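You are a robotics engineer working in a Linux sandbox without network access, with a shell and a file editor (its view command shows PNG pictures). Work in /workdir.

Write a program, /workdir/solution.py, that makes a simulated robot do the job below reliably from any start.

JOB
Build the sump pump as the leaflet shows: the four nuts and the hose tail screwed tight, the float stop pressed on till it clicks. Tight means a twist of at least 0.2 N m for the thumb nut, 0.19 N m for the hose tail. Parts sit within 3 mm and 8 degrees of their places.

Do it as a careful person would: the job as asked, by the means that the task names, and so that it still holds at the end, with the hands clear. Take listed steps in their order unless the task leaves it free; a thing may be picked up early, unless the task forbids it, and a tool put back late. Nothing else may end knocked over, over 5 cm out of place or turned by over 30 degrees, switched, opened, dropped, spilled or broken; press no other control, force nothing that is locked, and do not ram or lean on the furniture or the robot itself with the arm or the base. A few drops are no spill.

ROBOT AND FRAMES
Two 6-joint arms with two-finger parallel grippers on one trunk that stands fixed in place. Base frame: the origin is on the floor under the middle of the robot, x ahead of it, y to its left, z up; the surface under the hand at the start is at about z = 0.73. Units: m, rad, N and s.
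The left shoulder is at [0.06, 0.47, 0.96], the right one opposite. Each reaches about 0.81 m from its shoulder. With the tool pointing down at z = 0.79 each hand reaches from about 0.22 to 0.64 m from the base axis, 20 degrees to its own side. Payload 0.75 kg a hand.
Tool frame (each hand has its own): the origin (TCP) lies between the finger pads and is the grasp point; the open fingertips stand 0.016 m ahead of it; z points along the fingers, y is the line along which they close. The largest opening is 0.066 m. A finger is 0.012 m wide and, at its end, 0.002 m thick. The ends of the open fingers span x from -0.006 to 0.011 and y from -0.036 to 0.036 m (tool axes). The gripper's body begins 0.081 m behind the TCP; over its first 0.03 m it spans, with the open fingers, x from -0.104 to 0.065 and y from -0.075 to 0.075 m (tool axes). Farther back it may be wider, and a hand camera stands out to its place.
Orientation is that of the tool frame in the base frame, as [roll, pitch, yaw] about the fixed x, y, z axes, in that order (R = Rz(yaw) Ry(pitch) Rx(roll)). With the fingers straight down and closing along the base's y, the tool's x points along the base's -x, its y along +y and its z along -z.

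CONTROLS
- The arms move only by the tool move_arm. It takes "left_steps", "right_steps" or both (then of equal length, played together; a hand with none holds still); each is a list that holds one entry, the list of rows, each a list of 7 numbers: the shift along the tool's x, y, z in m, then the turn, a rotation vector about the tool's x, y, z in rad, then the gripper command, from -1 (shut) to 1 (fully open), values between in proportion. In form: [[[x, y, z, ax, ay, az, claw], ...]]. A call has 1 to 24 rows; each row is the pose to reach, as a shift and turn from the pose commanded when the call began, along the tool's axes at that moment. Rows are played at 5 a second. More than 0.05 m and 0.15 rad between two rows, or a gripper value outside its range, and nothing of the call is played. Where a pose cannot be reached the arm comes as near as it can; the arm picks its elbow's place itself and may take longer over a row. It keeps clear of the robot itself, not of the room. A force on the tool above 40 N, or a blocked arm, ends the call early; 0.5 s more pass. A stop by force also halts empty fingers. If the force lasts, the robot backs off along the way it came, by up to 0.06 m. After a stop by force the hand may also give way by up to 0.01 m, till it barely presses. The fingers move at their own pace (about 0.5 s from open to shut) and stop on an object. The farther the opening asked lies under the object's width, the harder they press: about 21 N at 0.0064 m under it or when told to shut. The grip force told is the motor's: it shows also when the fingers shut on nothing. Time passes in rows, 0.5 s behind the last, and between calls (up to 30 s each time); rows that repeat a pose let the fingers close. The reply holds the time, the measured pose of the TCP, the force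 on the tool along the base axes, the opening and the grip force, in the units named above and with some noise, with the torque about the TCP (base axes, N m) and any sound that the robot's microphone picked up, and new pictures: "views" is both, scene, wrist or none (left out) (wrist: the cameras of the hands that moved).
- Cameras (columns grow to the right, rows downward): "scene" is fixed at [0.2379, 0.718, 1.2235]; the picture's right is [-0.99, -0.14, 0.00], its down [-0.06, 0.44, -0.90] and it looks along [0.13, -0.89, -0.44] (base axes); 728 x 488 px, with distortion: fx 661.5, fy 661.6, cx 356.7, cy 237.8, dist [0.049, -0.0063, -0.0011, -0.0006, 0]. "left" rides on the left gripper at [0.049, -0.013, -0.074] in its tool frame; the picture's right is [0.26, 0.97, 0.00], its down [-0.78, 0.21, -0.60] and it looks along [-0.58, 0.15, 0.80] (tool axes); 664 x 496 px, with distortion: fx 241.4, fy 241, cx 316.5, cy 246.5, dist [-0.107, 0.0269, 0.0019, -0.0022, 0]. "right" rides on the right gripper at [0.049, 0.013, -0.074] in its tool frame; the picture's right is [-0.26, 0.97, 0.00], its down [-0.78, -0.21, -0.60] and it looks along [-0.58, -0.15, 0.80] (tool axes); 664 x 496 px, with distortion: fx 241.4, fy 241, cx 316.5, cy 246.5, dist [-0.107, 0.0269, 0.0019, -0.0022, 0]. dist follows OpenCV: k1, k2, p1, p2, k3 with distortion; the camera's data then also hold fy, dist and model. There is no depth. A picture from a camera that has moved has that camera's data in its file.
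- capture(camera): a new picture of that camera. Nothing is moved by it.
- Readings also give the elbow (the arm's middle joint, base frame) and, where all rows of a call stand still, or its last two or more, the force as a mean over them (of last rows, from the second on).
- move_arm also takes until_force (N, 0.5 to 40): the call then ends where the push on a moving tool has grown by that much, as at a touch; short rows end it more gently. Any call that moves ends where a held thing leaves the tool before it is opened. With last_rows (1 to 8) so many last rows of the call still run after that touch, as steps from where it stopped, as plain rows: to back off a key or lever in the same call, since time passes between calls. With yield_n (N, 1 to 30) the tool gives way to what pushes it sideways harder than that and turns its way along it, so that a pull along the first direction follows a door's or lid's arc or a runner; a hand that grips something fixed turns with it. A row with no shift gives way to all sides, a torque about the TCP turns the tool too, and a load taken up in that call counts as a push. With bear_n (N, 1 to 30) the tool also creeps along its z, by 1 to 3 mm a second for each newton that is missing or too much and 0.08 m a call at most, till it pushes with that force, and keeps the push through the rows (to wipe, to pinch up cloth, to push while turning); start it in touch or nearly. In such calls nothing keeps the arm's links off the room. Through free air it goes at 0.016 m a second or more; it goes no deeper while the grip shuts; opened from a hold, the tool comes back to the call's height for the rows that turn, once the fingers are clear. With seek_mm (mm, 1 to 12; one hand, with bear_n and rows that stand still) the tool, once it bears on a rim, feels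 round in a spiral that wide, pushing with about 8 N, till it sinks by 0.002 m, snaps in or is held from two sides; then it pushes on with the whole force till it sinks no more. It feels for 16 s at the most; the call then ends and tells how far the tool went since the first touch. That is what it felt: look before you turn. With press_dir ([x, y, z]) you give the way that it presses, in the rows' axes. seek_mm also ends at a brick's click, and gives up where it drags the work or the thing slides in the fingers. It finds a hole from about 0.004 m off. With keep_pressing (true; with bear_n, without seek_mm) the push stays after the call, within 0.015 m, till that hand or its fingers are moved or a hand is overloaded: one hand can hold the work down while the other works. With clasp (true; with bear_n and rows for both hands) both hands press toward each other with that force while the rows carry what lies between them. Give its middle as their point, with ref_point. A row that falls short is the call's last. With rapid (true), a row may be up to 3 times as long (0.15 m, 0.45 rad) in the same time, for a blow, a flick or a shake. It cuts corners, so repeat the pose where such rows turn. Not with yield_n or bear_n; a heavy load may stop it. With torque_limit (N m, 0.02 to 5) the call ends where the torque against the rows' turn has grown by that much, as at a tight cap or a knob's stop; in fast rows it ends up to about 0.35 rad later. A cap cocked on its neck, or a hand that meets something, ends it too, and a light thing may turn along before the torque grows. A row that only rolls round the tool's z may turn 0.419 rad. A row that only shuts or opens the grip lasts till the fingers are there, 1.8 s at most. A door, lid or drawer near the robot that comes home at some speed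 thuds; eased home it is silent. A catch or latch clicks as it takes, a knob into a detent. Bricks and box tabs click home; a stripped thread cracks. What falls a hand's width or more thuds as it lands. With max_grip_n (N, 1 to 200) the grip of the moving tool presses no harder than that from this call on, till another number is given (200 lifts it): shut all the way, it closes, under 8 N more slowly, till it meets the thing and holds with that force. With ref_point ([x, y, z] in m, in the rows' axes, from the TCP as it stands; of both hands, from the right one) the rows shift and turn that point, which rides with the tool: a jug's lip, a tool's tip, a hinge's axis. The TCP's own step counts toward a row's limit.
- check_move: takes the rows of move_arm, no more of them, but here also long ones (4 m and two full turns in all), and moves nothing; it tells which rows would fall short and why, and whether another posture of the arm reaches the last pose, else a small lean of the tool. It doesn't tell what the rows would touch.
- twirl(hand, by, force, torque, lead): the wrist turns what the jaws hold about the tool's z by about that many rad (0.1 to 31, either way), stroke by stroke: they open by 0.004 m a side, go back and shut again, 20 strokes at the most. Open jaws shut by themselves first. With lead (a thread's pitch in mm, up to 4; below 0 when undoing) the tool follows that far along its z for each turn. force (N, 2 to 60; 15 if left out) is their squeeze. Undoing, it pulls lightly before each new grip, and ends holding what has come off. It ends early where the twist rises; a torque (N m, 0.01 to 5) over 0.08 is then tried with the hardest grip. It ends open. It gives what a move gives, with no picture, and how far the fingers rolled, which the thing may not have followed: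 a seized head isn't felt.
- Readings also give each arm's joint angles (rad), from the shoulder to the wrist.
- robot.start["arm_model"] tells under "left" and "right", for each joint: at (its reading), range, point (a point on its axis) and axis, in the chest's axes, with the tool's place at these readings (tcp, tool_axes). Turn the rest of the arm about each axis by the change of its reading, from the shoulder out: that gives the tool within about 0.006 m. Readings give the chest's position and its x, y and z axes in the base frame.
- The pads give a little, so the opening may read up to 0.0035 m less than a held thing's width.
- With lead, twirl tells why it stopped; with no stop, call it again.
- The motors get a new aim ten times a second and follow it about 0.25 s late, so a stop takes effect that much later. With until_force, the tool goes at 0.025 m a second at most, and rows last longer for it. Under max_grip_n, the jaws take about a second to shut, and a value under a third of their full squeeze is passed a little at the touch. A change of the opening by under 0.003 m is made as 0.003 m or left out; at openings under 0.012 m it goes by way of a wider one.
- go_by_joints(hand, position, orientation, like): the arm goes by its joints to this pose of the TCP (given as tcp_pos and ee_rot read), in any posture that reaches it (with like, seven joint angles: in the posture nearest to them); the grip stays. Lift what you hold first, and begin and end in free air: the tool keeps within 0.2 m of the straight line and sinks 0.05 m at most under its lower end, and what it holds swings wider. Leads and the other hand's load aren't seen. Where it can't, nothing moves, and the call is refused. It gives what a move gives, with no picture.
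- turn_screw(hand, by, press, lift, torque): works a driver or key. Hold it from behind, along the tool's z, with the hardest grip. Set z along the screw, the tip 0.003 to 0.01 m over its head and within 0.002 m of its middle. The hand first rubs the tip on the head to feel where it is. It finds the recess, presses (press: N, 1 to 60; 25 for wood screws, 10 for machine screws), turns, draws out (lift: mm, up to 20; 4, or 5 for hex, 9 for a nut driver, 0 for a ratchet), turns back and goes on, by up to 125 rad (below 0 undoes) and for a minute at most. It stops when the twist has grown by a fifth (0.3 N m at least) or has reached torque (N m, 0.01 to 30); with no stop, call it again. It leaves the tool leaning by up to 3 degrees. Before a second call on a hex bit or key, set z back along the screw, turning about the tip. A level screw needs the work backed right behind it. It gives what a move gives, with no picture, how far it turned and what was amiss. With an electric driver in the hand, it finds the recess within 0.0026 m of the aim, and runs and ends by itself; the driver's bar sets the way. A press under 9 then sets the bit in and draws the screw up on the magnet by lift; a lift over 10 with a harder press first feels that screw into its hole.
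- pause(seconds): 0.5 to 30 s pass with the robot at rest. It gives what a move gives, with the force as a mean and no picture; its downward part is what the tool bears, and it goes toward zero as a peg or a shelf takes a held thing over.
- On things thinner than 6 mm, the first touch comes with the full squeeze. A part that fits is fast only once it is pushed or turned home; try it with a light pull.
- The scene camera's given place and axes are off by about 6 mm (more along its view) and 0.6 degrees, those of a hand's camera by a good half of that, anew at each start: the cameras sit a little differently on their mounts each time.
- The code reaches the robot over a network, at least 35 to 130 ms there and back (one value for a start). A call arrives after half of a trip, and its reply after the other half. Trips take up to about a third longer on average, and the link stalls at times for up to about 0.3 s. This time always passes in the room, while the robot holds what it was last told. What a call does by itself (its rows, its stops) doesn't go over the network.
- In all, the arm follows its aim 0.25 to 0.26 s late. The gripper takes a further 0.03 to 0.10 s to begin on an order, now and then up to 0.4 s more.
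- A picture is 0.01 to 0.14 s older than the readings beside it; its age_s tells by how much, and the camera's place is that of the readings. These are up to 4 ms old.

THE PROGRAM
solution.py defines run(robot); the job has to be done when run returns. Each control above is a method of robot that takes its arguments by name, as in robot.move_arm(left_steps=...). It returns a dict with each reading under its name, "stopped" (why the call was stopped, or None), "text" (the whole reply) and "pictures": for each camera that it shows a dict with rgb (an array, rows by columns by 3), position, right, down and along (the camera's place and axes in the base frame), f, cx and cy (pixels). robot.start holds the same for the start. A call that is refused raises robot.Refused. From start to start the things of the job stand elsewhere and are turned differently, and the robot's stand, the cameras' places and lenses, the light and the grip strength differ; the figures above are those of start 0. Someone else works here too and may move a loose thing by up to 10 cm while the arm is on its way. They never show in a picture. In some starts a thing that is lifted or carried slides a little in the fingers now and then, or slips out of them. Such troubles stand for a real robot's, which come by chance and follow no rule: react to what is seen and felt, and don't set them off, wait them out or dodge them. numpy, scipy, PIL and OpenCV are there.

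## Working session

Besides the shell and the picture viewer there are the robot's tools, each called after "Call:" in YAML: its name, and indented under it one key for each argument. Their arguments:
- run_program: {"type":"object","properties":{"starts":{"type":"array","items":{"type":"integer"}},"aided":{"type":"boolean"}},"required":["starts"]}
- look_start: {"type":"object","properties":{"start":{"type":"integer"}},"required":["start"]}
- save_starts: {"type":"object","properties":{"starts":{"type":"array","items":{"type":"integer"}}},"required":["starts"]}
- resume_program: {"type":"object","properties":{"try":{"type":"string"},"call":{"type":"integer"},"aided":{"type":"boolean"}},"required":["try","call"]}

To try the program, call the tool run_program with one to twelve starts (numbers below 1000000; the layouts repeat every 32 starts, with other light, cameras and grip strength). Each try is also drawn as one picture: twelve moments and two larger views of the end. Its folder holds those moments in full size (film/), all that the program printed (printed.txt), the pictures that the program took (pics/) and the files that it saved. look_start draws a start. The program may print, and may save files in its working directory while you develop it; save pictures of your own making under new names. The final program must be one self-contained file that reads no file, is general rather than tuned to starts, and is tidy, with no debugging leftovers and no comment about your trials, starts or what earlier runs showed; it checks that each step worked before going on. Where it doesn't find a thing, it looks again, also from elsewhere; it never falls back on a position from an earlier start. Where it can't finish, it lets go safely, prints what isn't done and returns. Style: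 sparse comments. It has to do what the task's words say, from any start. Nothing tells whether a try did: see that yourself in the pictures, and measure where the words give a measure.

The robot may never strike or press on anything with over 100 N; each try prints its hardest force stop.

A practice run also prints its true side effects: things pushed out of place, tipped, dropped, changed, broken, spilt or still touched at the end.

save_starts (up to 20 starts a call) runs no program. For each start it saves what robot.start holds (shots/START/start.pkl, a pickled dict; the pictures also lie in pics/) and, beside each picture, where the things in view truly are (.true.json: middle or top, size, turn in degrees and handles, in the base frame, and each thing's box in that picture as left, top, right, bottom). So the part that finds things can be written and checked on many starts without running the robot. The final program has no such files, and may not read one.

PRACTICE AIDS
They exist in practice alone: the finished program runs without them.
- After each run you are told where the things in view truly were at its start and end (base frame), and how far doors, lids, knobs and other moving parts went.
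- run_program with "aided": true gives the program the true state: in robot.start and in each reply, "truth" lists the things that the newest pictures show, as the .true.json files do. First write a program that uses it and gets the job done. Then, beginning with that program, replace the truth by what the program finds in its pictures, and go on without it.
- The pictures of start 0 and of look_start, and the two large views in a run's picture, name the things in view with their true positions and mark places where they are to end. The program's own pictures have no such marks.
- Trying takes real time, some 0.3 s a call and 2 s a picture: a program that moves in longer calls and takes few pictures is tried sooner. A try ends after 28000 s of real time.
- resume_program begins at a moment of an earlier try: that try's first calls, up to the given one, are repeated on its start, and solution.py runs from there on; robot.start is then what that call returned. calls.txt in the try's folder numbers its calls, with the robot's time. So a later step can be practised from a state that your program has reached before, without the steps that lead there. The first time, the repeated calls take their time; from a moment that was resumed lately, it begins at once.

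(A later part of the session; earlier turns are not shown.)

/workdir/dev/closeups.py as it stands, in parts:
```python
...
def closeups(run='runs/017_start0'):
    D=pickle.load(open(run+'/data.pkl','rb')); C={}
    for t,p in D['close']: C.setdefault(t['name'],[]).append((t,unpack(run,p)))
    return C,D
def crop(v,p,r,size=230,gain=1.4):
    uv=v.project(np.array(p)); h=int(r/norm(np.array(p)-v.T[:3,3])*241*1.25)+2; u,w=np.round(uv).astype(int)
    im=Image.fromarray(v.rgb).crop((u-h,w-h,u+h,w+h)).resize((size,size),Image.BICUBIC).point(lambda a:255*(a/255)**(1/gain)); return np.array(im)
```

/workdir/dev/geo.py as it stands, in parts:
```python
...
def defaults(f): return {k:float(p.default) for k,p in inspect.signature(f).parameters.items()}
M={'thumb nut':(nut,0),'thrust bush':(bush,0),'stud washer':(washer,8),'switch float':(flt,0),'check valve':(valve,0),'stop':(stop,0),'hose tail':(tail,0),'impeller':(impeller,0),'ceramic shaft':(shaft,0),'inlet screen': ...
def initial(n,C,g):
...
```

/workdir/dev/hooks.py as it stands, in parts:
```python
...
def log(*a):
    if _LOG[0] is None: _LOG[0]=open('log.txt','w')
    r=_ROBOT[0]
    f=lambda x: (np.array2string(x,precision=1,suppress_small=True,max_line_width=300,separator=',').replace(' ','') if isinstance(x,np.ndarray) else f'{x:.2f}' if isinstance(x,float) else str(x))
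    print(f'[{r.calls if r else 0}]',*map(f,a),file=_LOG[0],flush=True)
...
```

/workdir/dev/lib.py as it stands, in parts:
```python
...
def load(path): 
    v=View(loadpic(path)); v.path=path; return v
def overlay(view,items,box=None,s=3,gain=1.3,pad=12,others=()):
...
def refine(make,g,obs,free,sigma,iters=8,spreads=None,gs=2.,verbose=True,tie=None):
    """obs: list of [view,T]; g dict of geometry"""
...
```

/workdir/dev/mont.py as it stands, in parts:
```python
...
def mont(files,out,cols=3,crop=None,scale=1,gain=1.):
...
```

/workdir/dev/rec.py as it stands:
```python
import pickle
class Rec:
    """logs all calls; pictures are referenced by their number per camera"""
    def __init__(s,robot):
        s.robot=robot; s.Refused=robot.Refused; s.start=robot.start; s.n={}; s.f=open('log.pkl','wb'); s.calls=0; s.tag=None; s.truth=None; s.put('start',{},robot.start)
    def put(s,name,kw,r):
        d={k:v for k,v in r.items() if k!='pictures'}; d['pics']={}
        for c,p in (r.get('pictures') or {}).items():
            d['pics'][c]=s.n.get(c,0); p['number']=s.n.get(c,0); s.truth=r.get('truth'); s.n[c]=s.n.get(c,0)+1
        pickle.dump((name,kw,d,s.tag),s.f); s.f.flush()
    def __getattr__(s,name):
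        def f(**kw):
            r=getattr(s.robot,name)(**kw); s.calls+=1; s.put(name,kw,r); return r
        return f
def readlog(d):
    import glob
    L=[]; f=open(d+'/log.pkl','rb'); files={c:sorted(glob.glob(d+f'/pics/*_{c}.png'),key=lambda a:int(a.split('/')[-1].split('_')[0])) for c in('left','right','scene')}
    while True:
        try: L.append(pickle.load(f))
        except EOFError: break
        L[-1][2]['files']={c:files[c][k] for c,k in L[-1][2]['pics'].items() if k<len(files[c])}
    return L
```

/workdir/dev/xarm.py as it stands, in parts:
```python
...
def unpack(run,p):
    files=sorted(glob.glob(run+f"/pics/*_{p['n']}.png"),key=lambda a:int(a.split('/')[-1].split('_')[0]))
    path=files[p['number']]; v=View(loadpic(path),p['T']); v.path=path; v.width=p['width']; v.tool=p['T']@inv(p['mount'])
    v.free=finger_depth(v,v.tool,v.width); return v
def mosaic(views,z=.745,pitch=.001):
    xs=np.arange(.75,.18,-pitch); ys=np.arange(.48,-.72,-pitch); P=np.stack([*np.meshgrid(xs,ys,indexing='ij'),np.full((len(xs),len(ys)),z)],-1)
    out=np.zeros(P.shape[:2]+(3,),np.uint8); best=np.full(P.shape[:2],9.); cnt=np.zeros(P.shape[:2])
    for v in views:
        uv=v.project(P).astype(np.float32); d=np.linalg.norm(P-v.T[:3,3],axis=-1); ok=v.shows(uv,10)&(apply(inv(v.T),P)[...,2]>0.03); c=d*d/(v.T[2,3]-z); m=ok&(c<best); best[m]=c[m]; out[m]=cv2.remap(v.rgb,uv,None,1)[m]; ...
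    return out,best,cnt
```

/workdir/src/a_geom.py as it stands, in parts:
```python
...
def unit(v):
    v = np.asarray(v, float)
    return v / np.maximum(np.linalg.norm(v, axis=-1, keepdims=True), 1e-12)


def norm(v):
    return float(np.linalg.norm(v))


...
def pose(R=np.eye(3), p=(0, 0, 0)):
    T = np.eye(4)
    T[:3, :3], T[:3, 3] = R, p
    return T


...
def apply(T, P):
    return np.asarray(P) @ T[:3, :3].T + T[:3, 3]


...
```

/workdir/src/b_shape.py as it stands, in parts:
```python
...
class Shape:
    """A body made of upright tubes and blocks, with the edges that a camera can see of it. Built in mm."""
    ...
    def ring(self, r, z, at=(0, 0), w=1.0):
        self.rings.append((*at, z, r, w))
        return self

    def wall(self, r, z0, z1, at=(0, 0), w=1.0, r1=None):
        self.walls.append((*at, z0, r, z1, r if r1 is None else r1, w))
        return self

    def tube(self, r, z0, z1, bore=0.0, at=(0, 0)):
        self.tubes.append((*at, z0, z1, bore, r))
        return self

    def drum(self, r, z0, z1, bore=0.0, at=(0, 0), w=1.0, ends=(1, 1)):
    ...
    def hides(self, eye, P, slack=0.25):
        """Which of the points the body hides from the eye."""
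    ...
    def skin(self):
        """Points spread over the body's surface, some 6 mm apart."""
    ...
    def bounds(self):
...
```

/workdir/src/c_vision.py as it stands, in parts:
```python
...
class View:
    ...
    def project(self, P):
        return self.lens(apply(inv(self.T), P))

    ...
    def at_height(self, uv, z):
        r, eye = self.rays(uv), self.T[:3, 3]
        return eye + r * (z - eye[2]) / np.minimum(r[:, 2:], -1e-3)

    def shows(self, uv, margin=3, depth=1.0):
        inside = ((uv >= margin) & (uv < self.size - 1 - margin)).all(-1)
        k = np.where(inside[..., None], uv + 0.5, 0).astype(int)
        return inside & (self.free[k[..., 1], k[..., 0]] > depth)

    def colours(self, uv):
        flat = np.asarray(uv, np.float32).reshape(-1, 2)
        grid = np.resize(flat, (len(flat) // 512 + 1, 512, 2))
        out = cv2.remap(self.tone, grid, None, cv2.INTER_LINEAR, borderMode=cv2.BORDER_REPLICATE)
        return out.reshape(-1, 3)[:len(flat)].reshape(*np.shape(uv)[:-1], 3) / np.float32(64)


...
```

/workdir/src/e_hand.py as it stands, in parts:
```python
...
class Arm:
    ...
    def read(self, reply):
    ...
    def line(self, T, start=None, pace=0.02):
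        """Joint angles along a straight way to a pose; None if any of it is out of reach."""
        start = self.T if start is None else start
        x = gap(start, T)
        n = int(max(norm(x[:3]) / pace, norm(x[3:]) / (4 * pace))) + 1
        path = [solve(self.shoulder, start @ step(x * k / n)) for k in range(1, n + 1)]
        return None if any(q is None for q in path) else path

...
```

```bash
cd /workdir; export OMP_NUM_THREADS=1 OPENBLAS_NUM_THREADS=1; cat > /tmp/t.py <<'E'
exec(open('/workdir/dev/xarm.py').read())
ims=[]
for s in (4,5,13):
    run=f'/workdir/runs/037_start{s}'; d=pickle.load(open(run+'/data.pkl','rb'))
    V=[unpack(run,p) for p in d['views']]
    print(s,len(V),len(d['early']))
    for t in d['things']: print('   ',t['name'],t['centre'],t['size'],t['yaw'],t['tilt'])
    ims.append(mosaic(V)[0])
mont(ims,'/tmp/m.png',1,gain=1.3)
E
python3 /tmp/t.py
```

```text
4 15 9
    pump foot [0.453, 0.025, 0.794] [0.24, 0.136, 0.105] -90.0 0
    inlet screen [0.598, 0.15, 0.75] [0.058, 0.058, 0.017] -90.0 0
    ceramic shaft [0.598, 0.08, 0.779] [0.008, 0.008, 0.074] -90.0 0
    thrust bush [0.526, 0.171, 0.746] [0.017, 0.017, 0.009] 131.0 0
    pump casing [0.565, 0.292, 0.764] [0.162, 0.112, 0.044] 108.0 0
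    impeller [0.324, 0.067, 0.764] [0.044, 0.044, 0.044] 19.0 0
    casing seal [0.593, -0.13, 0.754] [0.059, 0.059, 0.005] -90.0 0
    pump motor [0.573, -0.303, 0.781] [0.116, 0.116, 0.078] 81.0 0
    stud washer [0.453, 0.192, 0.751] [0.018, 0.018, 0.002] -90.0 0
    stud washer [0.453, 0.244, 0.751] [0.018, 0.018, 0.002] -90.0 0
    stud washer [0.398, 0.192, 0.751] [0.018, 0.018, 0.002] -90.0 0
    stud washer [0.398, 0.244, 0.751] [0.018, 0.018, 0.002] -90.0 0
    check valve [0.289, 0.154, 0.737] [0.019, 0.019, 0.034] -78.0 99
    switch float [0.284, -0.332, 0.751] [0.042, 0.042, 0.036] 87.0 90
    thumb nut [0.324, -0.062, 0.749] [0.026, 0.026, 0.014] -24.0 0
    thumb nut [0.507, -0.188, 0.749] [0.026, 0.026, 0.014] -52.0 0
5 15 7
    pump foot [0.453, -0.175, 0.794] [0.24, 0.136, 0.105] -90.0 0
    inlet screen [0.329, -0.089, 0.75] [0.058, 0.058, 0.017] 39.0 0
    ceramic shaft [0.598, -0.12, 0.779] [0.008, 0.008, 0.074] -90.0 0
    thrust bush [0.601, -0.328, 0.746] [0.017, 0.017, 0.009] 19.0 0
    pump casing [0.558, 0.095, 0.764] [0.162, 0.112, 0.044] -90.0 0
    impeller [0.617, -0.18, 0.764] [0.044, 0.044, 0.044] 38.0 0
    casing seal [0.593, -0.33, 0.754] [0.059, 0.059, 0.005] -90.0 0
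    pump motor [0.596, -0.506, 0.781] [0.116, 0.116, 0.078] -93.0 0
    stud washer [0.453, -0.008, 0.751] [0.018, 0.018, 0.002] -90.0 0
    stud washer [0.453, 0.044, 0.751] [0.018, 0.018, 0.002] -90.0 0
    stud washer [0.398, -0.008, 0.751] [0.018, 0.018, 0.002] -90.0 0
    stud washer [0.398, 0.044, 0.751] [0.018, 0.018, 0.002] -90.0 0
    check valve [0.401, 0.181, 0.759] [0.019, 0.019, 0.034] -103.0 0
    switch float [0.433, -0.616, 0.751] [0.042, 0.042, 0.036] -2.0 90
    thumb nut [0.551, -0.212, 0.749] [0.026, 0.026, 0.014] -106.0 0
    thumb nut [0.627, -0.266, 0.749] [0.026, 0.026, 0.014] -88.0 0
13 15 6
    pump foot [0.506, -0.16, 0.794] [0.24, 0.136, 0.105] 82.0 0
    inlet screen [0.362, 0.051, 0.747] [0.058, 0.058, 0.017] 116.0 18
    ceramic shaft [0.648, -0.12, 0.779] [0.008, 0.008, 0.074] -90.0 0
    thrust bush [0.571, 0.034, 0.746] [0.017, 0.017, 0.009] -166.0 0
    pump casing [0.661, 0.169, 0.764] [0.162, 0.112, 0.044] 50.0 0
    impeller [0.377, -0.254, 0.764] [0.044, 0.044, 0.044] 48.0 0
    casing seal [0.643, -0.33, 0.754] [0.059, 0.059, 0.005] -90.0 0
    pump motor [0.683, -0.477, 0.781] [0.116, 0.116, 0.078] 163.0 0
    stud washer [0.503, -0.008, 0.751] [0.018, 0.018, 0.002] -90.0 0
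    stud washer [0.503, 0.044, 0.751] [0.018, 0.018, 0.002] -90.0 0
    stud washer [0.448, -0.008, 0.751] [0.018, 0.018, 0.002] -90.0 0
    stud washer [0.448, 0.044, 0.751] [0.018, 0.018, 0.002] -90.0 0
    check valve [0.363, -0.127, 0.747] [0.019, 0.019, 0.034] -13.0 0
    switch float [0.528, -0.541, 0.76] [0.042, 0.042, 0.036] 52.0 0
    thumb nut [0.381, -0.418, 0.749] [0.026, 0.026, 0.014] -128.0 0
    thumb nut [0.437, -0.471, 0.749] [0.026, 0.026, 0.014] -93.0 0
    thumb nut [0.5, -0.32, 0.749] [0.026, 0.026, 0.014] -19.0 0
    thumb nut [0.509, -0.474, 0.749] [0.026, 0.026, 0.014] -22.0 0
    hose tail [0.452, 0.123, 0.766] [0.042, 0.042, 0.048] -169.0 0
```

View /tmp/m.png

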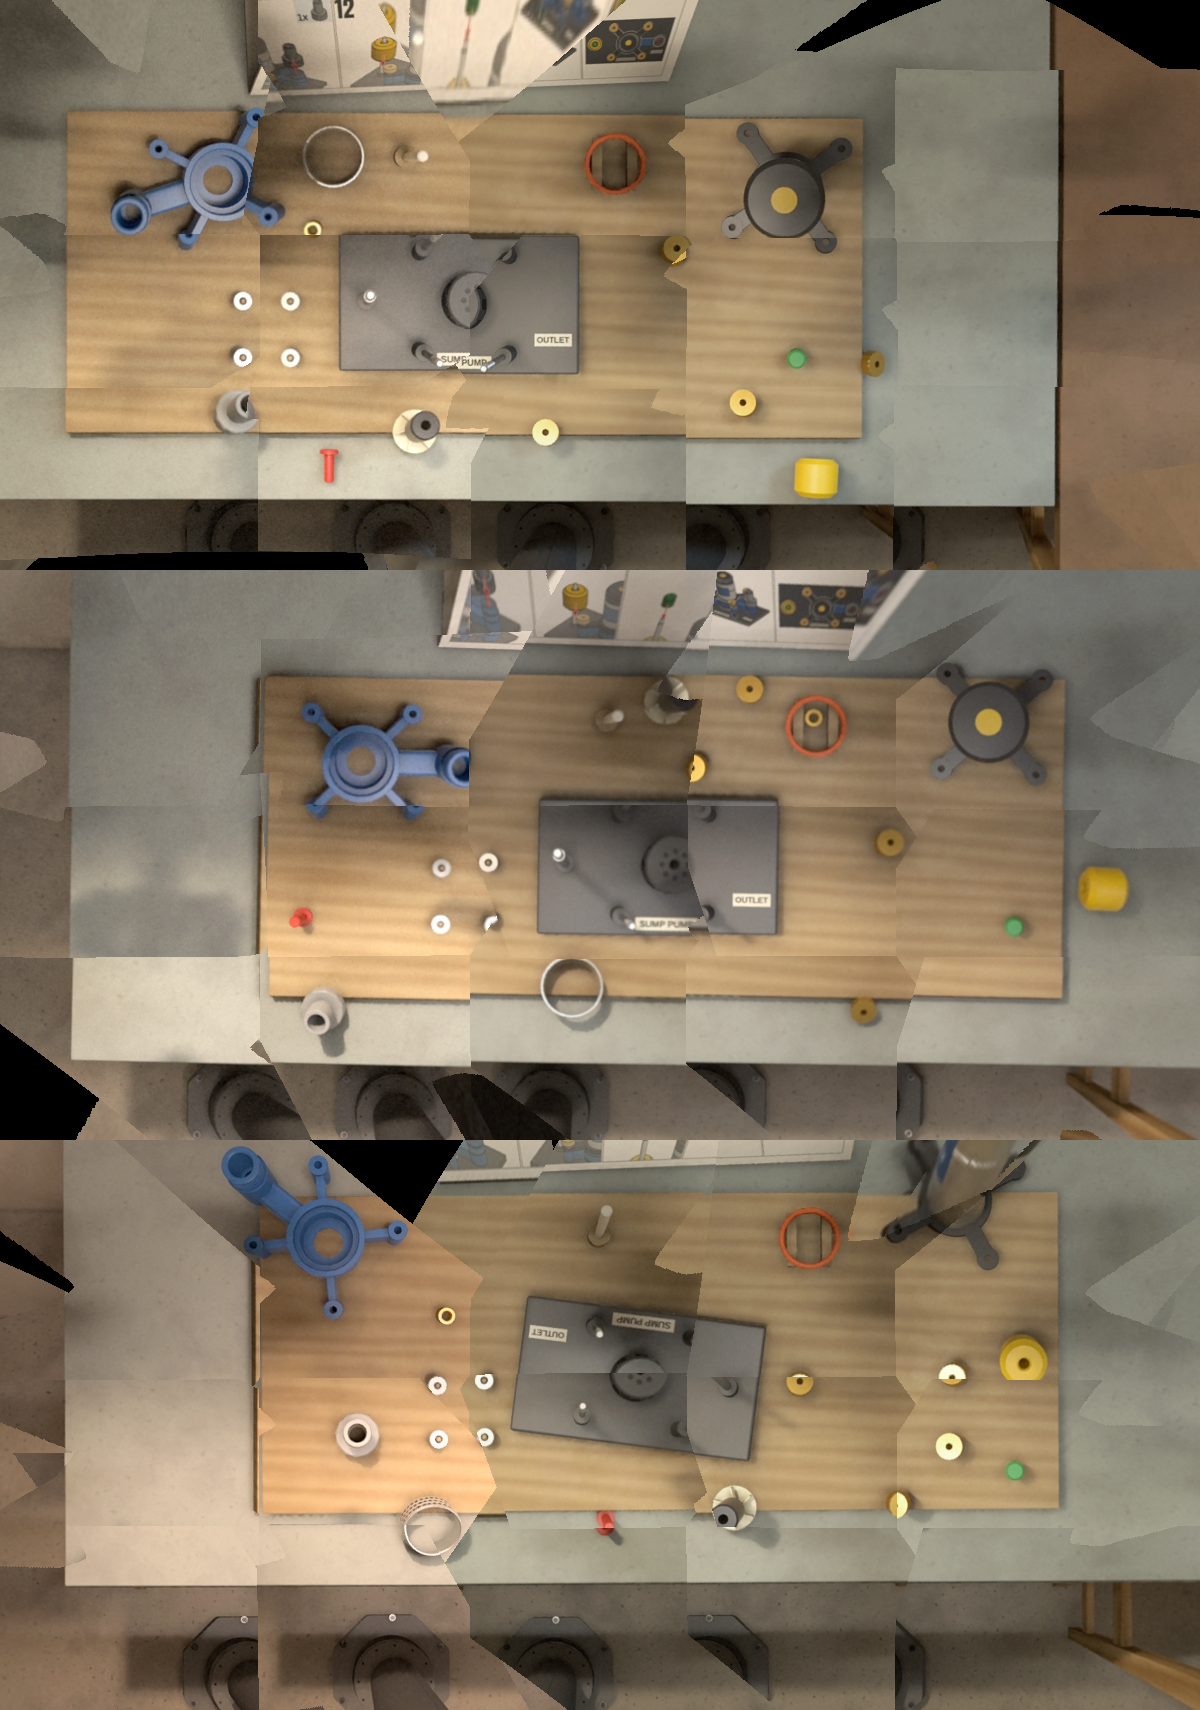

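```bash
cd /workdir; export OMP_NUM_THREADS=1 OPENBLAS_NUM_THREADS=1; cat > dev/data.py <<'E'
exec(open('/workdir/dev/xarm.py').read())
RUNS={int(r.split('start')[1]):r for r in sorted(glob.glob('/workdir/runs/014_start*')+glob.glob('/workdir/runs/037_start*'))}
RUNS=dict(sorted(RUNS.items()))
def loadrun(s):
    run=RUNS[s]; d=pickle.load(open(run+'/data.pkl','rb'))
    V=[unpack(run,p) for p in d['views']]
    for v,p in zip(V,d['views']): v.name=p['n']
    return d,V
E
cat > /tmp/t.py <<'E'
exec(open('/workdir/dev/data.py').read())
for s in (4,13,0):
    d,V=loadrun(s); sh=[t for t in d['things'] if t['name']=='ceramic shaft'][0]['centre']; c=np.array(sh[:2])+(-.115,-.065)
    print('start',s)
    for v in V:
        uv=np.stack(np.meshgrid(np.arange(8,664,6),np.arange(8,496,6)),-1).reshape(-1,2).astype(float); uv=uv[v.shows(uv)]
        P=v.at_height(uv,BOARD); e=np.maximum(abs(P[:,0]-c[0])-.16,abs(P[:,1]-c[1])-.4); col=np.log(v.colours(uv)+4)
        F=apply(inv(d['foot']),P); foot=(abs(F[:,0])<.13)&(abs(F[:,1])<.08)
        ch=np.c_[col[:,0]-col[:,1],col[:,2]-col[:,1],col[:,1]]
        w=(e<-.015)&~foot; t=(e>.015)&(e<.05)&(P[:,0]<.64)&(P[:,0]>.26)
        q=lambda m:(np.percentile(ch[m],50,axis=0),np.percentile(ch[m],80,axis=0)-np.percentile(ch[m],20,axis=0))
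        print(' ',v.name[0],w.sum(),*q(w),'|',t.sum(),*q(t))
E
python3 /tmp/t.py
```

```text
start 4
  l 1564 [ 0.24 -0.4   4.75] [0.14 0.36 0.31] | 366 [ 0.05 -0.17  4.91] [0.03 0.03 0.32]
  l 1989 [ 0.25 -0.41  4.88] [0.05 0.05 0.33] | 356 [ 0.05 -0.18  5.08] [0.02 0.02 0.63]
  l 942 [ 0.25 -0.42  4.79] [0.06 0.1  0.52] | 565 [ 0.05 -0.16  5.12] [0.03 0.05 0.19]
  l 860 [ 0.25 -0.43  4.94] [0.04 0.05 0.3 ] | 835 [ 0.05 -0.16  5.17] [0.03 0.05 0.17]
  l 1787 [ 0.25 -0.42  4.89] [0.05 0.06 0.75] | 402 [ 0.05 -0.17  5.09] [0.02 0.04 0.23]
  l 1596 [ 0.25 -0.41  4.76] [0.05 0.07 0.73] | 226 [ 0.04 -0.16  4.96] [0.04 0.05 0.36]
  r 1765 [ 0.23 -0.42  4.72] [0.05 0.05 0.45] | 181 [ 0.01 -0.13  4.87] [0.05 0.05 0.31]
  r 1604 [ 0.22 -0.41  4.66] [0.05 0.06 0.4 ] | 393 [ 0.02 -0.14  4.96] [0.06 0.06 0.27]
  r 1194 [ 0.23 -0.42  4.73] [0.06 0.06 0.36] | 368 [ 0.02 -0.13  4.99] [0.03 0.03 0.27]
  r 472 [ 0.19 -0.38  4.9 ] [0.03 0.04 0.16] | 544 [ 0.01 -0.12  4.93] [0.03 0.03 0.27]
  r 1650 [ 0.21 -0.4   4.84] [0.04 0.04 0.29] | 513 [ 0.02 -0.13  4.84] [0.04 0.06 0.36]
  r 1915 [ 0.23 -0.41  4.68] [0.05 0.06 0.43] | 266 [ 0.01 -0.14  4.78] [0.04 0.04 0.65]
  r 900 [ 0.22 -0.41  4.59] [0.12 0.21 0.91] | 201 [ 0.03 -0.16  4.73] [0.04 0.05 0.37]
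  r 1023 [ 0.21 -0.4   4.72] [0.04 0.04 0.36] | 300 [ 0.01 -0.14  4.81] [0.03 0.04 0.29]
  r 64 [ 0.19 -0.38  4.89] [0.02 0.02 0.07] | 348 [ 0.01 -0.12  4.96] [0.02 0.02 0.09]
start 13
  l 894 [ 0.32 -0.43  5.02] [0.04 0.05 0.36] | 419 [ 0.13 -0.18  5.  ] [0.02 0.03 0.43]
  l 492 [ 0.32 -0.44  5.17] [0.06 0.04 0.22] | 438 [ 0.14 -0.18  5.22] [0.01 0.01 0.29]Traceback (most recent call last):
  File "/tmp/t.py", line 12, in <module>
    print(' ',v.name[0],w.sum(),*q(w),'|',t.sum(),*q(t))
                                 ~^^^
  File "/tmp/t.py", line 11, in <lambda>
    q=lambda m:(np.percentile(ch[m],50,axis=0),np.percentile(ch[m],80,axis=0)-np.percentile(ch[m],20,axis=0))
                ~~~~~~~~~~~~~^^^^^^^^^^^^^^^^^
    return _quantile_unchecked(
        a, q, axis, out, overwrite_input, method, keepdims, weights)
    return _ureduce(a,
                    func=_quantile_ureduce_func,
    ...<5 lines>...
                    overwrite_input=overwrite_input,
                    method=method)
    r = func(a, **kwargs)
    result = _quantile(arr,
                       quantiles=q,
    ...<2 lines>...
                       out=out,
                       weights=wgt)
    slices_having_nans = np.isnan(arr[-1, ...])
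                                  ~~~^^^^^^^^^
IndexError: index -1 is out of bounds for axis 0 with size 0
```

```bash
cd /workdir; export OMP_NUM_THREADS=1 OPENBLAS_NUM_THREADS=1; python3 -c "import matplotlib; print(matplotlib.__version__)"; cat dev/plot.py; cat > /tmp/t.py <<'E'
exec(open('/workdir/dev/data.py').read())
S={}
def chroma(c):
    c=np.log(c+4.); return np.stack([c[...,0]-c[...,1],c[...,2]-c[...,1],c[...,1]],-1)
for s in RUNS:
    d,V=loadrun(s); sh=[t for t in d['things'] if t['name']=='ceramic shaft'][0]['centre']; c=np.array(sh[:2])+(-.115,-.065)
    W={'left':[],'right':[]}; Tb={'left':[],'right':[]}
    for v in V:
        uv=np.stack(np.meshgrid(np.arange(8,664,6),np.arange(8,496,6)),-1).reshape(-1,2).astype(float); uv=uv[v.shows(uv)]
        P=v.at_height(uv,BOARD); e=np.maximum(abs(P[:,0]-c[0])-.16,abs(P[:,1]-c[1])-.4); ch=chroma(v.colours(uv))
        F=apply(inv(d['foot']),P); foot=(abs(F[:,0])<.13)&(abs(F[:,1])<.08)
        near=np.linalg.norm(P[:,:2]-v.T[:2,3],axis=1)<.25
        W[v.name].append(ch[(e<-.015)&~foot&near]); Tb[v.name].append(ch[(e>.015)&(e<.05)&(P[:,0]<.64)&(P[:,0]>.26)&near])
    w={n:np.median(np.vstack(W[n]),0) for n in W}
    print(s,w['left'],w['right'],[np.median(np.vstack(Tb[n]),0)-w[n] for n in W])
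    for n in W: S.setdefault('wood',[]).append((np.vstack(W[n])-w[n])[::10]); S.setdefault('table',[]).append((np.vstack(Tb[n])-w[n])[::10])
    for t in d['things']:
        k=KINDS.get('float stop' if t['name']=='stop' else t['name'])
        if k is None or k is FOOT or t['tilt']>3: continue
        R=rot(Z*t['yaw']*DEG); p=np.array(t['centre'])-Z*t['size'][2]/2
        if k is CASING: p-=R@[.025,0,0]
        for v in V:
            if norm((p-v.T[:3,3])[:2])>.17 or not v.shows(v.project(p[None]),10)[0]: continue
            f=max((fit([v],k.shape,pose(R,p+o),[.005,.005,.002,.02,.02,.03],(4,2.5,1.5,1)) for o in [0*X]+[rot(Z*a)@X*.006 for a in range(6)]),key=lambda f:f.score)
            if f.score<.5: continue
            lo,hi=k.shape.bounds(); uv=v.project(apply(f.T,k.shape.skin())); a,b=uv.min(0).astype(int),uv.max(0).astype(int)
            uv=np.stack(np.meshgrid(np.arange(a[0],b[0]+1),np.arange(a[1],b[1]+1)),-1).astype(float)
            far=v.at_height(uv.reshape(-1,2),.7); m=k.shape.hides(apply(inv(f.T),v.T[:3,3]),apply(inv(f.T),far)).reshape(uv.shape[:2])
            m=ndimage.binary_erosion(m,iterations=0 if 0 else 1) if k not in(SCREEN,) else m
            m&=v.shows(uv); x=chroma(v.colours(uv[m]))-w[v.name]
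            if len(x): S.setdefault(k.name,[]).append(x[np.random.choice(len(x),min(len(x),150))])
pickle.dump(S,open('/tmp/S.pkl','wb'))
E
time python3 /tmp/t.py
```

```text
import numpy as np
from PIL import Image,ImageDraw
def scat(panels,out,cols=3,w=400,h=260,lines=False):
    """panels: list of (title,[(x,y),...])"""
    im=Image.new('RGB',(w*cols,h*((len(panels)+cols-1)//cols)),'white'); d=ImageDraw.Draw(im); C=['blue','red','green','orange','purple','black','brown','gray']
    for k,(title,S) in enumerate(panels):
        ox,oy=(k%cols)*w,(k//cols)*h; X=np.concatenate([s[0] for s in S]); Y=np.concatenate([s[1] for s in S])
        x0,x1,y0,y1=X.min(),X.max()+1e-9,Y.min(),Y.max()+1e-9
        f=lambda x,y:(ox+40+(x-x0)/(x1-x0)*(w-50),oy+h-18-(y-y0)/(y1-y0)*(h-32))
        def ticks(a,b):
            s=10**np.floor(np.log10((b-a)/2.5)); s*=[1,2,5,10][np.searchsorted([7,14,35],(b-a)/s)]; return np.arange(np.ceil(a/s),b/s)*s
        for t in ticks(x0,x1): d.line([f(t,y0),f(t,y1)],fill='#ddd'); d.text((f(t,y0)[0]-6,oy+h-15),f'{t:.4g}',fill='black')
        for t in ticks(y0,y1): d.line([f(x0,t),f(x1,t)],fill='#ddd'); d.text((ox+2,f(x0,t)[1]-5),f'{t:.4g}',fill='black')
        d.text((ox+45,oy+1),title,fill='black')
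        for (xs,ys),c in zip(S,C*9):
            P=[f(x,y) for x,y in zip(xs,ys)]
            if lines and len(P)>1: d.line(P,fill=c)
            for u,v in P: d.rectangle([u-1,v-1,u+1,v+1],fill=c)
    im.save(out)Traceback (most recent call last):
  File "<string>", line 1, in <module>
    import matplotlib; print(matplotlib.__version__)
    ^^^^^^^^^^^^^^^^^
ModuleNotFoundError: No module named 'matplotlib'
Traceback (most recent call last):
  File "/tmp/t.py", line 6, in <module>
    d,V=loadrun(s); sh=[t for t in d['things'] if t['name']=='ceramic shaft'][0]['centre']; c=np.array(sh[:2])+(-.115,-.065)
        ~~~~~~~^^^
  File "<string>", line 6, in loadrun
KeyError: 'views'

real	0m0.408s
user	0m0.359s
sys	0m0.048s
```

```bash
cd /workdir; export OMP_NUM_THREADS=1 OPENBLAS_NUM_THREADS=1; python3 - <<'E'
import pickle,glob
for r in glob.glob('runs/014_start*'):
    try: d=pickle.load(open(r+'/data.pkl','rb')); print(r,d.keys() if isinstance(d,dict) else type(d))
    except Exception as e: print(r,e)
E
sed -i "s#glob.glob('/workdir/runs/014_start\*')+##" dev/data.py; time python3 /tmp/t.py; cat > /tmp/u.py <<'E'
import pickle,numpy as np,cv2
from PIL import Image,ImageDraw
S=pickle.load(open('/tmp/S.pkl','rb')); ims=[]
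import sys; sys.path.insert(0,'/workdir/dev')
from mont import mont
for k,v in S.items():
    x=np.vstack(v); 
    def h(a,b,ra,rb):
        H=np.histogram2d(b,a,(100,100),(rb,ra))[0][::-1]; H=np.log1p(H/len(a)*8000); return np.repeat(np.repeat((255-np.clip(H*55,0,255)).astype(np.uint8),2,0),2,1)
    A=h(x[:,0],x[:,1],(-1,1.5),(-1.25,1.25)); B=h(x[:,2],x[:,1],(-1.5,1),(-1.25,1.25))
    im=Image.fromarray(np.hstack([A,B])).convert('RGB'); d=ImageDraw.Draw(im)
    for t in np.arange(-1,1.1,.5): d.line([0,100-t*80,400,100-t*80],fill=(255,0,0) if t==0 else (200,220,255)); d.line([80+t*80,0,80+t*80,200],fill=(255,0,0) if t==0 else (200,220,255)); d.line([320+t*80,0,320+t*80,200],fill=(255,0,0) if t==0 else (200,220,255))
    d.line([200,0,200,200],fill=0); d.rectangle([0,0,399,199],outline=0); d.text((3,3),f'{k} {len(v)}',fill=(0,0,0)); ims.append(np.array(im))
    print(k,np.percentile(x,[10,50,90],axis=0).T.round(2).tolist())
mont(ims,'/tmp/m.png',3)
E
python3 /tmp/u.py
```

```text
runs/014_start2 dict_keys(['things', 'foot', 'survey', 'close'])
runs/014_start0 dict_keys(['things', 'foot', 'survey', 'close'])
1 [ 0.21 -0.34  4.62] [ 0.23 -0.36  4.56] [array([-0.2 ,  0.25, -0.01], dtype=float32), array([-0.21,  0.26,  0.05], dtype=float32)]
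4 [ 0.25 -0.41  4.83] [ 0.22 -0.4   4.72] [array([-0.19,  0.25,  0.3 ], dtype=float32), array([-0.21,  0.27,  0.19], dtype=float32)]
5 [ 0.25 -0.38  4.82] [ 0.23 -0.36  4.64] [array([-0.19,  0.24,  0.23], dtype=float32), array([-0.19,  0.23,  0.36], dtype=float32)]
8 [ 0.17 -0.34  4.81] [ 0.12 -0.3   4.82] [array([-0.2 ,  0.25, -0.09], dtype=float32), array([-0.21,  0.25,  0.  ], dtype=float32)]
11 [ 0.16 -0.35  4.84] [ 0.24 -0.41  4.74] [array([-0.18,  0.23,  0.34], dtype=float32), array([-0.19,  0.26,  0.15], dtype=float32)]
13 [ 0.32 -0.42  4.9 ] [ 0.22 -0.42  4.73] [array([-0.18,  0.24,  0.26], dtype=float32), array([-0.2 ,  0.26,  0.27], dtype=float32)]
14 [ 0.21 -0.32  4.84] [ 0.18 -0.28  4.75] [array([-0.19,  0.24,  0.1 ], dtype=float32), array([-0.2 ,  0.26,  0.35], dtype=float32)]
15 [ 0.24 -0.38  4.58] [ 0.22 -0.29  4.64] [array([-0.2 ,  0.25,  0.29], dtype=float32), array([-0.21,  0.27,  0.28], dtype=float32)]
18 [ 0.2  -0.36  4.71] [ 0.19 -0.36  4.57] [array([-0.2 ,  0.26, -0.01], dtype=float32), array([-0.21,  0.27, -0.  ], dtype=float32)]
23 [ 0.12 -0.34  4.95] [ 0.23 -0.4   4.73] [array([-0.19,  0.23,  0.29], dtype=float32), array([-0.19,  0.25,  0.18], dtype=float32)]
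24 [ 0.2  -0.33  4.77] [ 0.25 -0.35  4.85] [array([-0.18,  0.22,  0.44], dtype=float32), array([-0.19,  0.25,  0.3 ], dtype=float32)]
27 [ 0.27 -0.39  4.64] [ 0.24 -0.35  4.7 ] [array([-0.2 ,  0.25,  0.33], dtype=float32), array([-0.22,  0.29,  0.29], dtype=float32)]
wood [[-0.04, -0.0, 0.03], [-0.04, 0.0, 0.07], [-0.47, 0.0, 0.3]]
table [[-0.23, -0.2, -0.17], [0.22, 0.25, 0.29], [-0.21, 0.21, 0.45]]
inlet screen [[-0.17, -0.08, -0.0], [0.01, 0.18, 0.29], [-0.76, -0.32, 0.49]]
ceramic shaft [[-0.15, -0.08, -0.04], [0.09, 0.15, 0.25], [-0.25, -0.01, 0.46]]
thrust bush [[-0.16, 0.03, 0.17], [-0.8, -0.37, 0.01], [-0.56, 0.21, 0.64]]
impeller [[-0.16, -0.13, -0.07], [0.09, 0.18, 0.34], [-0.89, -0.13, 0.5]]
casing seal [[0.58, 0.65, 0.71], [-0.37, -0.25, -0.15], [-0.89, -0.51, -0.33]]
pump motor [[-0.18, -0.14, -0.04], [0.08, 0.3, 0.34], [-1.2, -0.85, -0.19]]
stud washer [[-0.24, -0.18, -0.13], [0.25, 0.32, 0.36], [0.43, 0.66, 0.84]]
check valve [[0.45, 0.79, 1.06], [-0.11, 0.12, 0.23], [-1.2, -0.62, -0.1]]
switch float [[-0.03, 0.03, 0.13], [-1.6, -1.07, -0.54], [-0.17, 0.33, 0.62]]
pump casing [[-0.86, -0.58, -0.36], [0.62, 0.77, 0.89], [-1.24, -0.63, -0.13]]
thumb nut [[-0.2, 0.03, 0.14], [-0.67, -0.42, 0.04], [-0.44, 0.41, 0.77]]
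hose tail [[-0.19, -0.16, -0.04], [0.13, 0.29, 0.33], [-0.69, 0.14, 0.49]]
real	0m33.045s
user	0m32.373s
sys	0m0.404s
```

View /tmp/m.png

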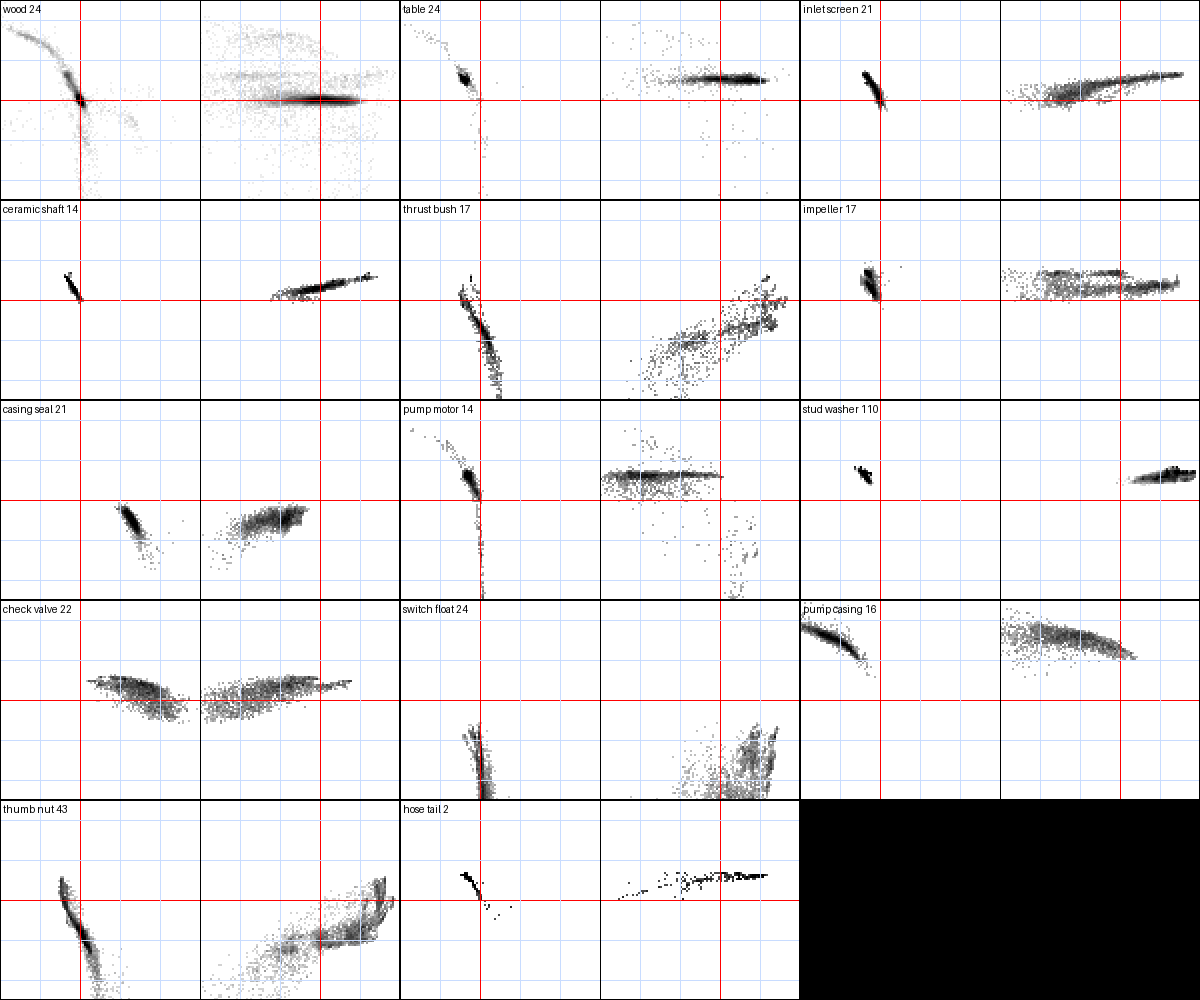

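```bash
cd /workdir; export OMP_NUM_THREADS=1 OPENBLAS_NUM_THREADS=1; cat dev/closeups.py dev/geo.py | cut -c1-260; ls runs/036_start0/fits | tail -30
```

```text
exec(open('/workdir/dev/xarm.py').read())
def closeups(run='runs/017_start0'):
    D=pickle.load(open(run+'/data.pkl','rb')); C={}
    for t,p in D['close']: C.setdefault(t['name'],[]).append((t,unpack(run,p)))
    return C,D
def crop(v,p,r,size=230,gain=1.4):
    uv=v.project(np.array(p)); h=int(r/norm(np.array(p)-v.T[:3,3])*241*1.25)+2; u,w=np.round(uv).astype(int)
    im=Image.fromarray(v.rgb).crop((u-h,w-h,u+h,w+h)).resize((size,size),Image.BICUBIC).point(lambda a:255*(a/255)**(1/gain)); return np.array(im)
exec(open('/workdir/dev/closeups.py').read())
def nut(r=13,h=14,b=3.2,z=4): return Shape().drum(r,z,h,b)
def bush(r=8.5,h=9,b=4.6): return Shape().drum(r,0,h,b)
def washer(r=9,h=2,b=3.3): return Shape().tube(r,0,h,b).ring(r,h).ring(b,h).ring(r,0,w=.3)
def flt(r=21,h=36,c=4.5,rt=16,b=5.5,b2=4.6): return Shape().drum(r,c,h-c).tube(rt,0,h,b2).ring(rt,h).ring(b,h).ring(b2,h-1,w=.5)
def valve(r=9.5,hf=3,rs=4.5,h=34): return Shape().drum(r,0,hf).drum(rs,hf,h)
def stop(r=8,h=18,rt=6.5,c=2): return Shape().drum(r,0,h-c).tube(rt,0,h).ring(rt,h)
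def tail(r=22,hb=18,rs=13,h=52,b=9,rt=20): return Shape().drum(r,0,hb-2,ends=(1,.5)).tube(rt,0,hb).ring(rt,hb).drum(rs,hb,h,b)
def impeller(r=22,hd=2,rm=13,h=44,b=4.4,zm=12,rt=12): return Shape().drum(r,0,hd,ends=(.5,.5)).drum(rm,zm,h-1,ends=(1,.7)).tube(rm,0,h-1).ring(b,h).ring(rt,h,w=.5)
def shaft(r=4,h=74,rs=10,hs=12): return Shape().drum(r,hs,h,ends=(.3,1)).drum(rs,0,hs)
def screen(r=29,b=27.5,h=17): return Shape().drum(r,0,h,b)
def seal(r=29.5,b=24.5,h=5): return Shape().drum(r,0,h,b)
def motor(rf=35,hf=6,rb=27,rc=28,zc=62,h=78,rt=24,c=4,rd=9,rl=11,hl=6,bl=3.5,wa=8,s=47):
    S=Shape().drum(rf,0,hf).drum(rb,hf,zc,ends=(1,0)).drum(rc,zc,h-c).tube(rt,0,h).ring(rt,h).ring(rd,h+.1)
    for k in range(4):
        R=rot(Z*(k+.5)*np.pi/2); at=(R@[s*2**.5,0,0])[:2]; S.drum(rl,0,hl,bl,at=at,ends=(.6,1)).block((R@[45,0,0])[:2],(15,wa),0,hl,(k+.5)*np.pi/2)
        for y in (wa,-wa):
            for z in (0,hl): S.line(R@[36,y,z],R@[58,y,z],1 if z else .6)
    return S
def casing(r=35,h=26,r1=30.5,z1=22,r2=25,zf=5,r3=15,rl=9,hl=26,bl=3.5,wr=4,hr=22,xo=86,ro=20,zo=30,rt=18,ho=44,bo=12,wc=11,hc=16,s=47):
    S=Shape().drum(r,0,h,ends=(.6,1)); S.tubes=[]; S.tube(r,0,h,r1).tube(r,0,z1,r2).tube(r,0,zf,r3).ring(r1,h).ring(r2,z1).ring(r3,zf).ring(r3,0,w=.5).ring(r1,z1,w=.5).ring(r2,zf,w=.5)
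    for k in range(4):
        R=rot(Z*(k+.5)*np.pi/2); at=(R@[s*2**.5,0,0])[:2]; S.drum(rl,0,hl,bl,at=at,ends=(.6,1)).block((R@[46,0,0])[:2],(13,wr),0,hr,(k+.5)*np.pi/2)
        for y in (wr,-wr):
            for z in (0,hr): S.line(R@[36,y,z],R@[57,y,z],1 if z else .6)
    S.drum(ro,0,zo,at=(xo,0),ends=(.6,.6)); S.tubes.pop(); S.tube(ro,0,zo,bo,at=(xo,0)).drum(rt,zo,ho,bo,at=(xo,0),ends=(0,1)).block((51,0),(19,wc),0,hc)
    for y in (wc,-wc):
        for z in (0,hc): S.line((35,y,z),(68,y,z),1 if z else .6)
    return S
import inspect
def defaults(f): return {k:float(p.default) for k,p in inspect.signature(f).parameters.items()}
M={'thumb nut':(nut,0),'thrust bush':(bush,0),'stud washer':(washer,8),'switch float':(flt,0),'check valve':(valve,0),'stop':(stop,0),'hose tail':(tail,0),'impeller':(impeller,0),'ceramic shaft':(shaft,0),'inlet screen':(screen,0),'casing seal':(seal,10),'pump
def initial(n,C,g):
    f,z=M[n]; sh=f(**g); obs=[]
    for t,v in C[n]:
        p=np.array([*t['centre'][:2],BOARD+z*MM]); R=rot(Z*t.get('yaw',0)*DEG)
        if n=='pump casing': p-=R@[.025,0,0]
        best=max((fit([v],sh,pose(R,p+[a,b,0]),[.006,.006,.002,.01,.01,.03],(6,4,2,1,1)) for a in(-.006,0,.006) for b in (-.006,0,.006)),key=lambda f:f.score)
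        obs.append([v,best.T])
    return obs
0559_001_valve.jpg
0564_002_valve.jpg
0571_003_valve.jpg
0574_004_valve.jpg
0577_007_valve.jpg
0594_010_valve.jpg
0598_012_valve.jpg
0602_013_float.jpg
0605_014_float.jpg
0611_015_float.jpg
0614_016_float.jpg
0617_018_float.jpg
0645_020_float.jpg
0649_022_float.jpg
0653_023_stop.jpg
0657_024_stop.jpg
0664_025_stop.jpg
0666_026_stop.jpg
0669_028_stop.jpg
0682_030_stop.jpg
0699_031_tail.jpg
0704_032_tail.jpg
0711_033_tail.jpg
0713_034_tail.jpg
0716_037_tail.jpg
0745_040_tail.jpg
```

```bash
cd /workdir; export OMP_NUM_THREADS=1 OPENBLAS_NUM_THREADS=1; cat > /tmp/t.py <<'E'
exec(open('/workdir/dev/closeups.py').read())
C,D=closeups()
ims=[crop(v,t['centre'],.032,300) for t,v in C['hose tail']][:4]
ims+=[np.array(Image.open(f'/workdir/runs/036_start0/fits/{n}').resize((300,300))) for n in('0704_032_tail.jpg','0711_033_tail.jpg','0716_037_tail.jpg','0745_040_tail.jpg')]
ims+=[crop(v,t['centre'],.06,300) for t,v in C['pump motor']][:4]
mont(ims,'/tmp/m.png',4); print(C['pump motor'][0][0])
E
python3 /tmp/t.py
```

```text
{'name': 'pump motor', 'centre': [0.543, -0.533, 0.781], 'size': [0.116, 0.116, 0.078], 'yaw': 164.0, 'tilt': 0, 'foot_top_z': [0.742, 0.82]}
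```

View /tmp/m.png

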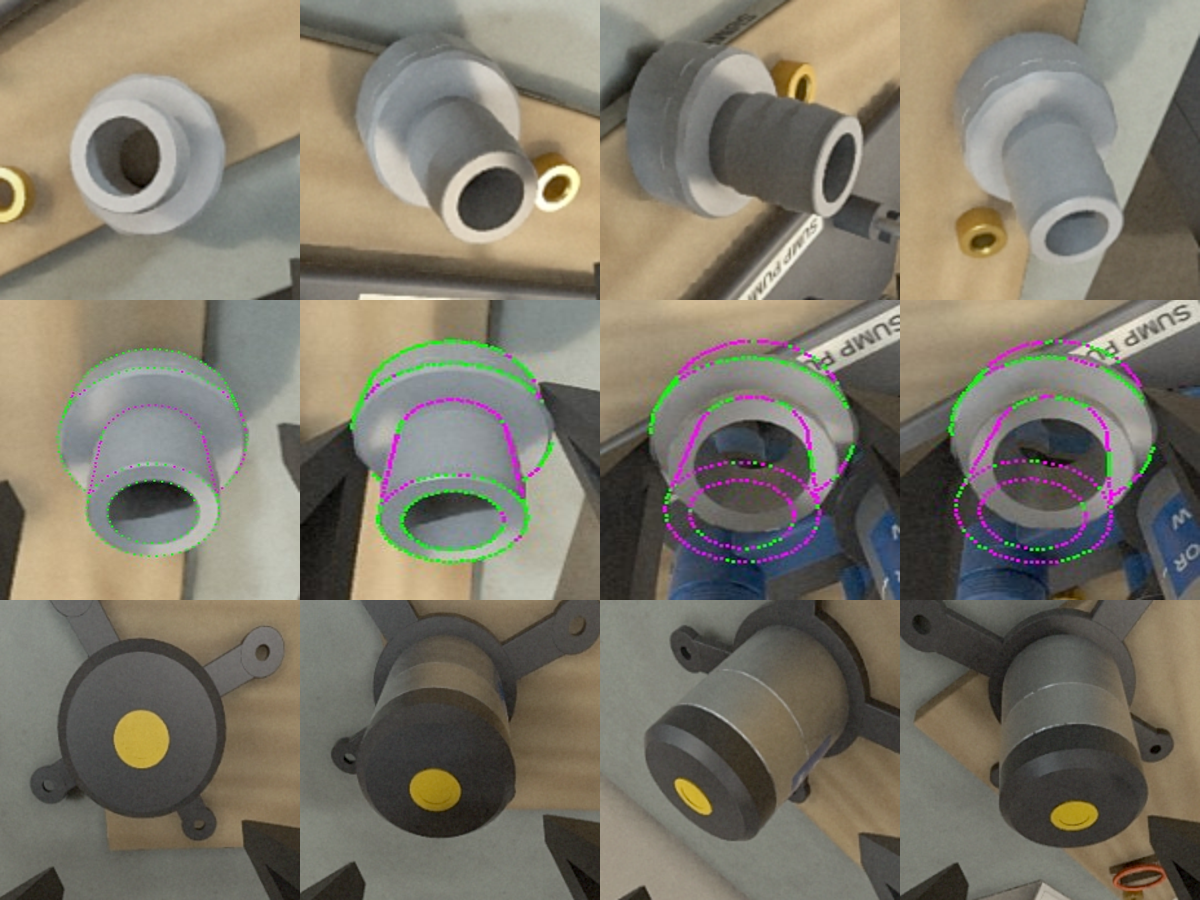

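```bash
cd /workdir; export OMP_NUM_THREADS=1 OPENBLAS_NUM_THREADS=1; cat > /tmp/t.py <<'E'
exec(open('/workdir/dev/geo.py').read())
C,D=closeups()
def tail(r=20.5,hb=17.3,rs=12.,r0=11.8,rt=11.3,h=48.2,b=7.75,z0=0): return Shape().drum(r,z0,hb,ends=(.7,1)).tube(rt,hb,h,b).wall(rs,hb+2,h-4,w=.6).ring(r0,hb,w=.5).ring(rt,h).ring(b,h)
M['hose tail']=(tail,0); g=defaults(tail); obs=initial('hose tail',C,g)
g=refine(tail,g,obs,['r','hb','rs','r0','rt','h','b'],[.005]*3+[.01]*3,tie=[.001]*3+[.01]*3)
ims=[overlay(v,[(tail(**g),T)],s=300) for v,T in obs]
def seal(r=29.5,b=24.5,h=2.6,h2=2.6): return Shape().ring(r,h).ring(b,h2).tube(r,2,3,b)
M['casing seal']=(seal,10); g=defaults(seal); obs=initial('casing seal',C,g)
g=refine(seal,g,obs,['r','b','h2'],[.005]*3+[.01]*3,tie=[.001]*3+[.01]*3)
ims+=[overlay(v,[(seal(**g),T)],s=300) for v,T in obs]
exec(open('/workdir/dev/data.py').read())
for s in (1,4,5,8,11,13,14,18):
    d,V=loadrun(s); t=[t for t in d['things'] if t['name']=='pump motor'][0]; T0=pose(rot(Z*t['yaw']*DEG),np.array(t['centre'])-Z*.039)
    a,z=np.meshgrid(np.arange(-180,180,1.2)*DEG,np.arange(78,0,-.6)*MM); N=np.stack([np.cos(a),np.sin(a),0*a],-1); P=N*.0289+z[...,None]*Z
    out=np.zeros(a.shape+(3,),np.uint8); best=np.zeros(a.shape)
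    for v in V:
        if norm(v.T[:2,3]-T0[:2,3])>.35: continue
        f=fit([v],MOTOR.shape,T0,[.005,.005,.003,.02,.02,.03],(6,4,2,1))
        if f.score<.4: continue
        W=apply(f.T,P); e=v.T[:3,3]-W; c=(unit(e)*(N@f.T[:3,:3].T)).sum(-1)/np.linalg.norm(e,axis=-1); uv=v.project(W); m=v.shows(uv)&(c>best); out[m]=v.colours(uv)[m]; best[m]=c[m]
    ims.append(np.vstack([out,np.repeat(np.clip(best[60:61,:,None]*100,0,255).astype(np.uint8),10,0).repeat(3,2)]))
mont(ims,'/tmp/m.png',4)
E
python3 /tmp/t.py
```

```text
r=20.62(0.14), hb=16.47(0.21), rs=12.07(0.11), r0=11.85(0.14), rt=11.25(0.09), h=47.97(0.36), b=7.80(0.07)
scores [0.74 0.74 0.74 0.7  0.8 ]
r=29.27(0.27), b=24.29(0.22), h2=2.74(0.04)
scores [0.83 0.87 0.58 0.5  0.8 ]
```

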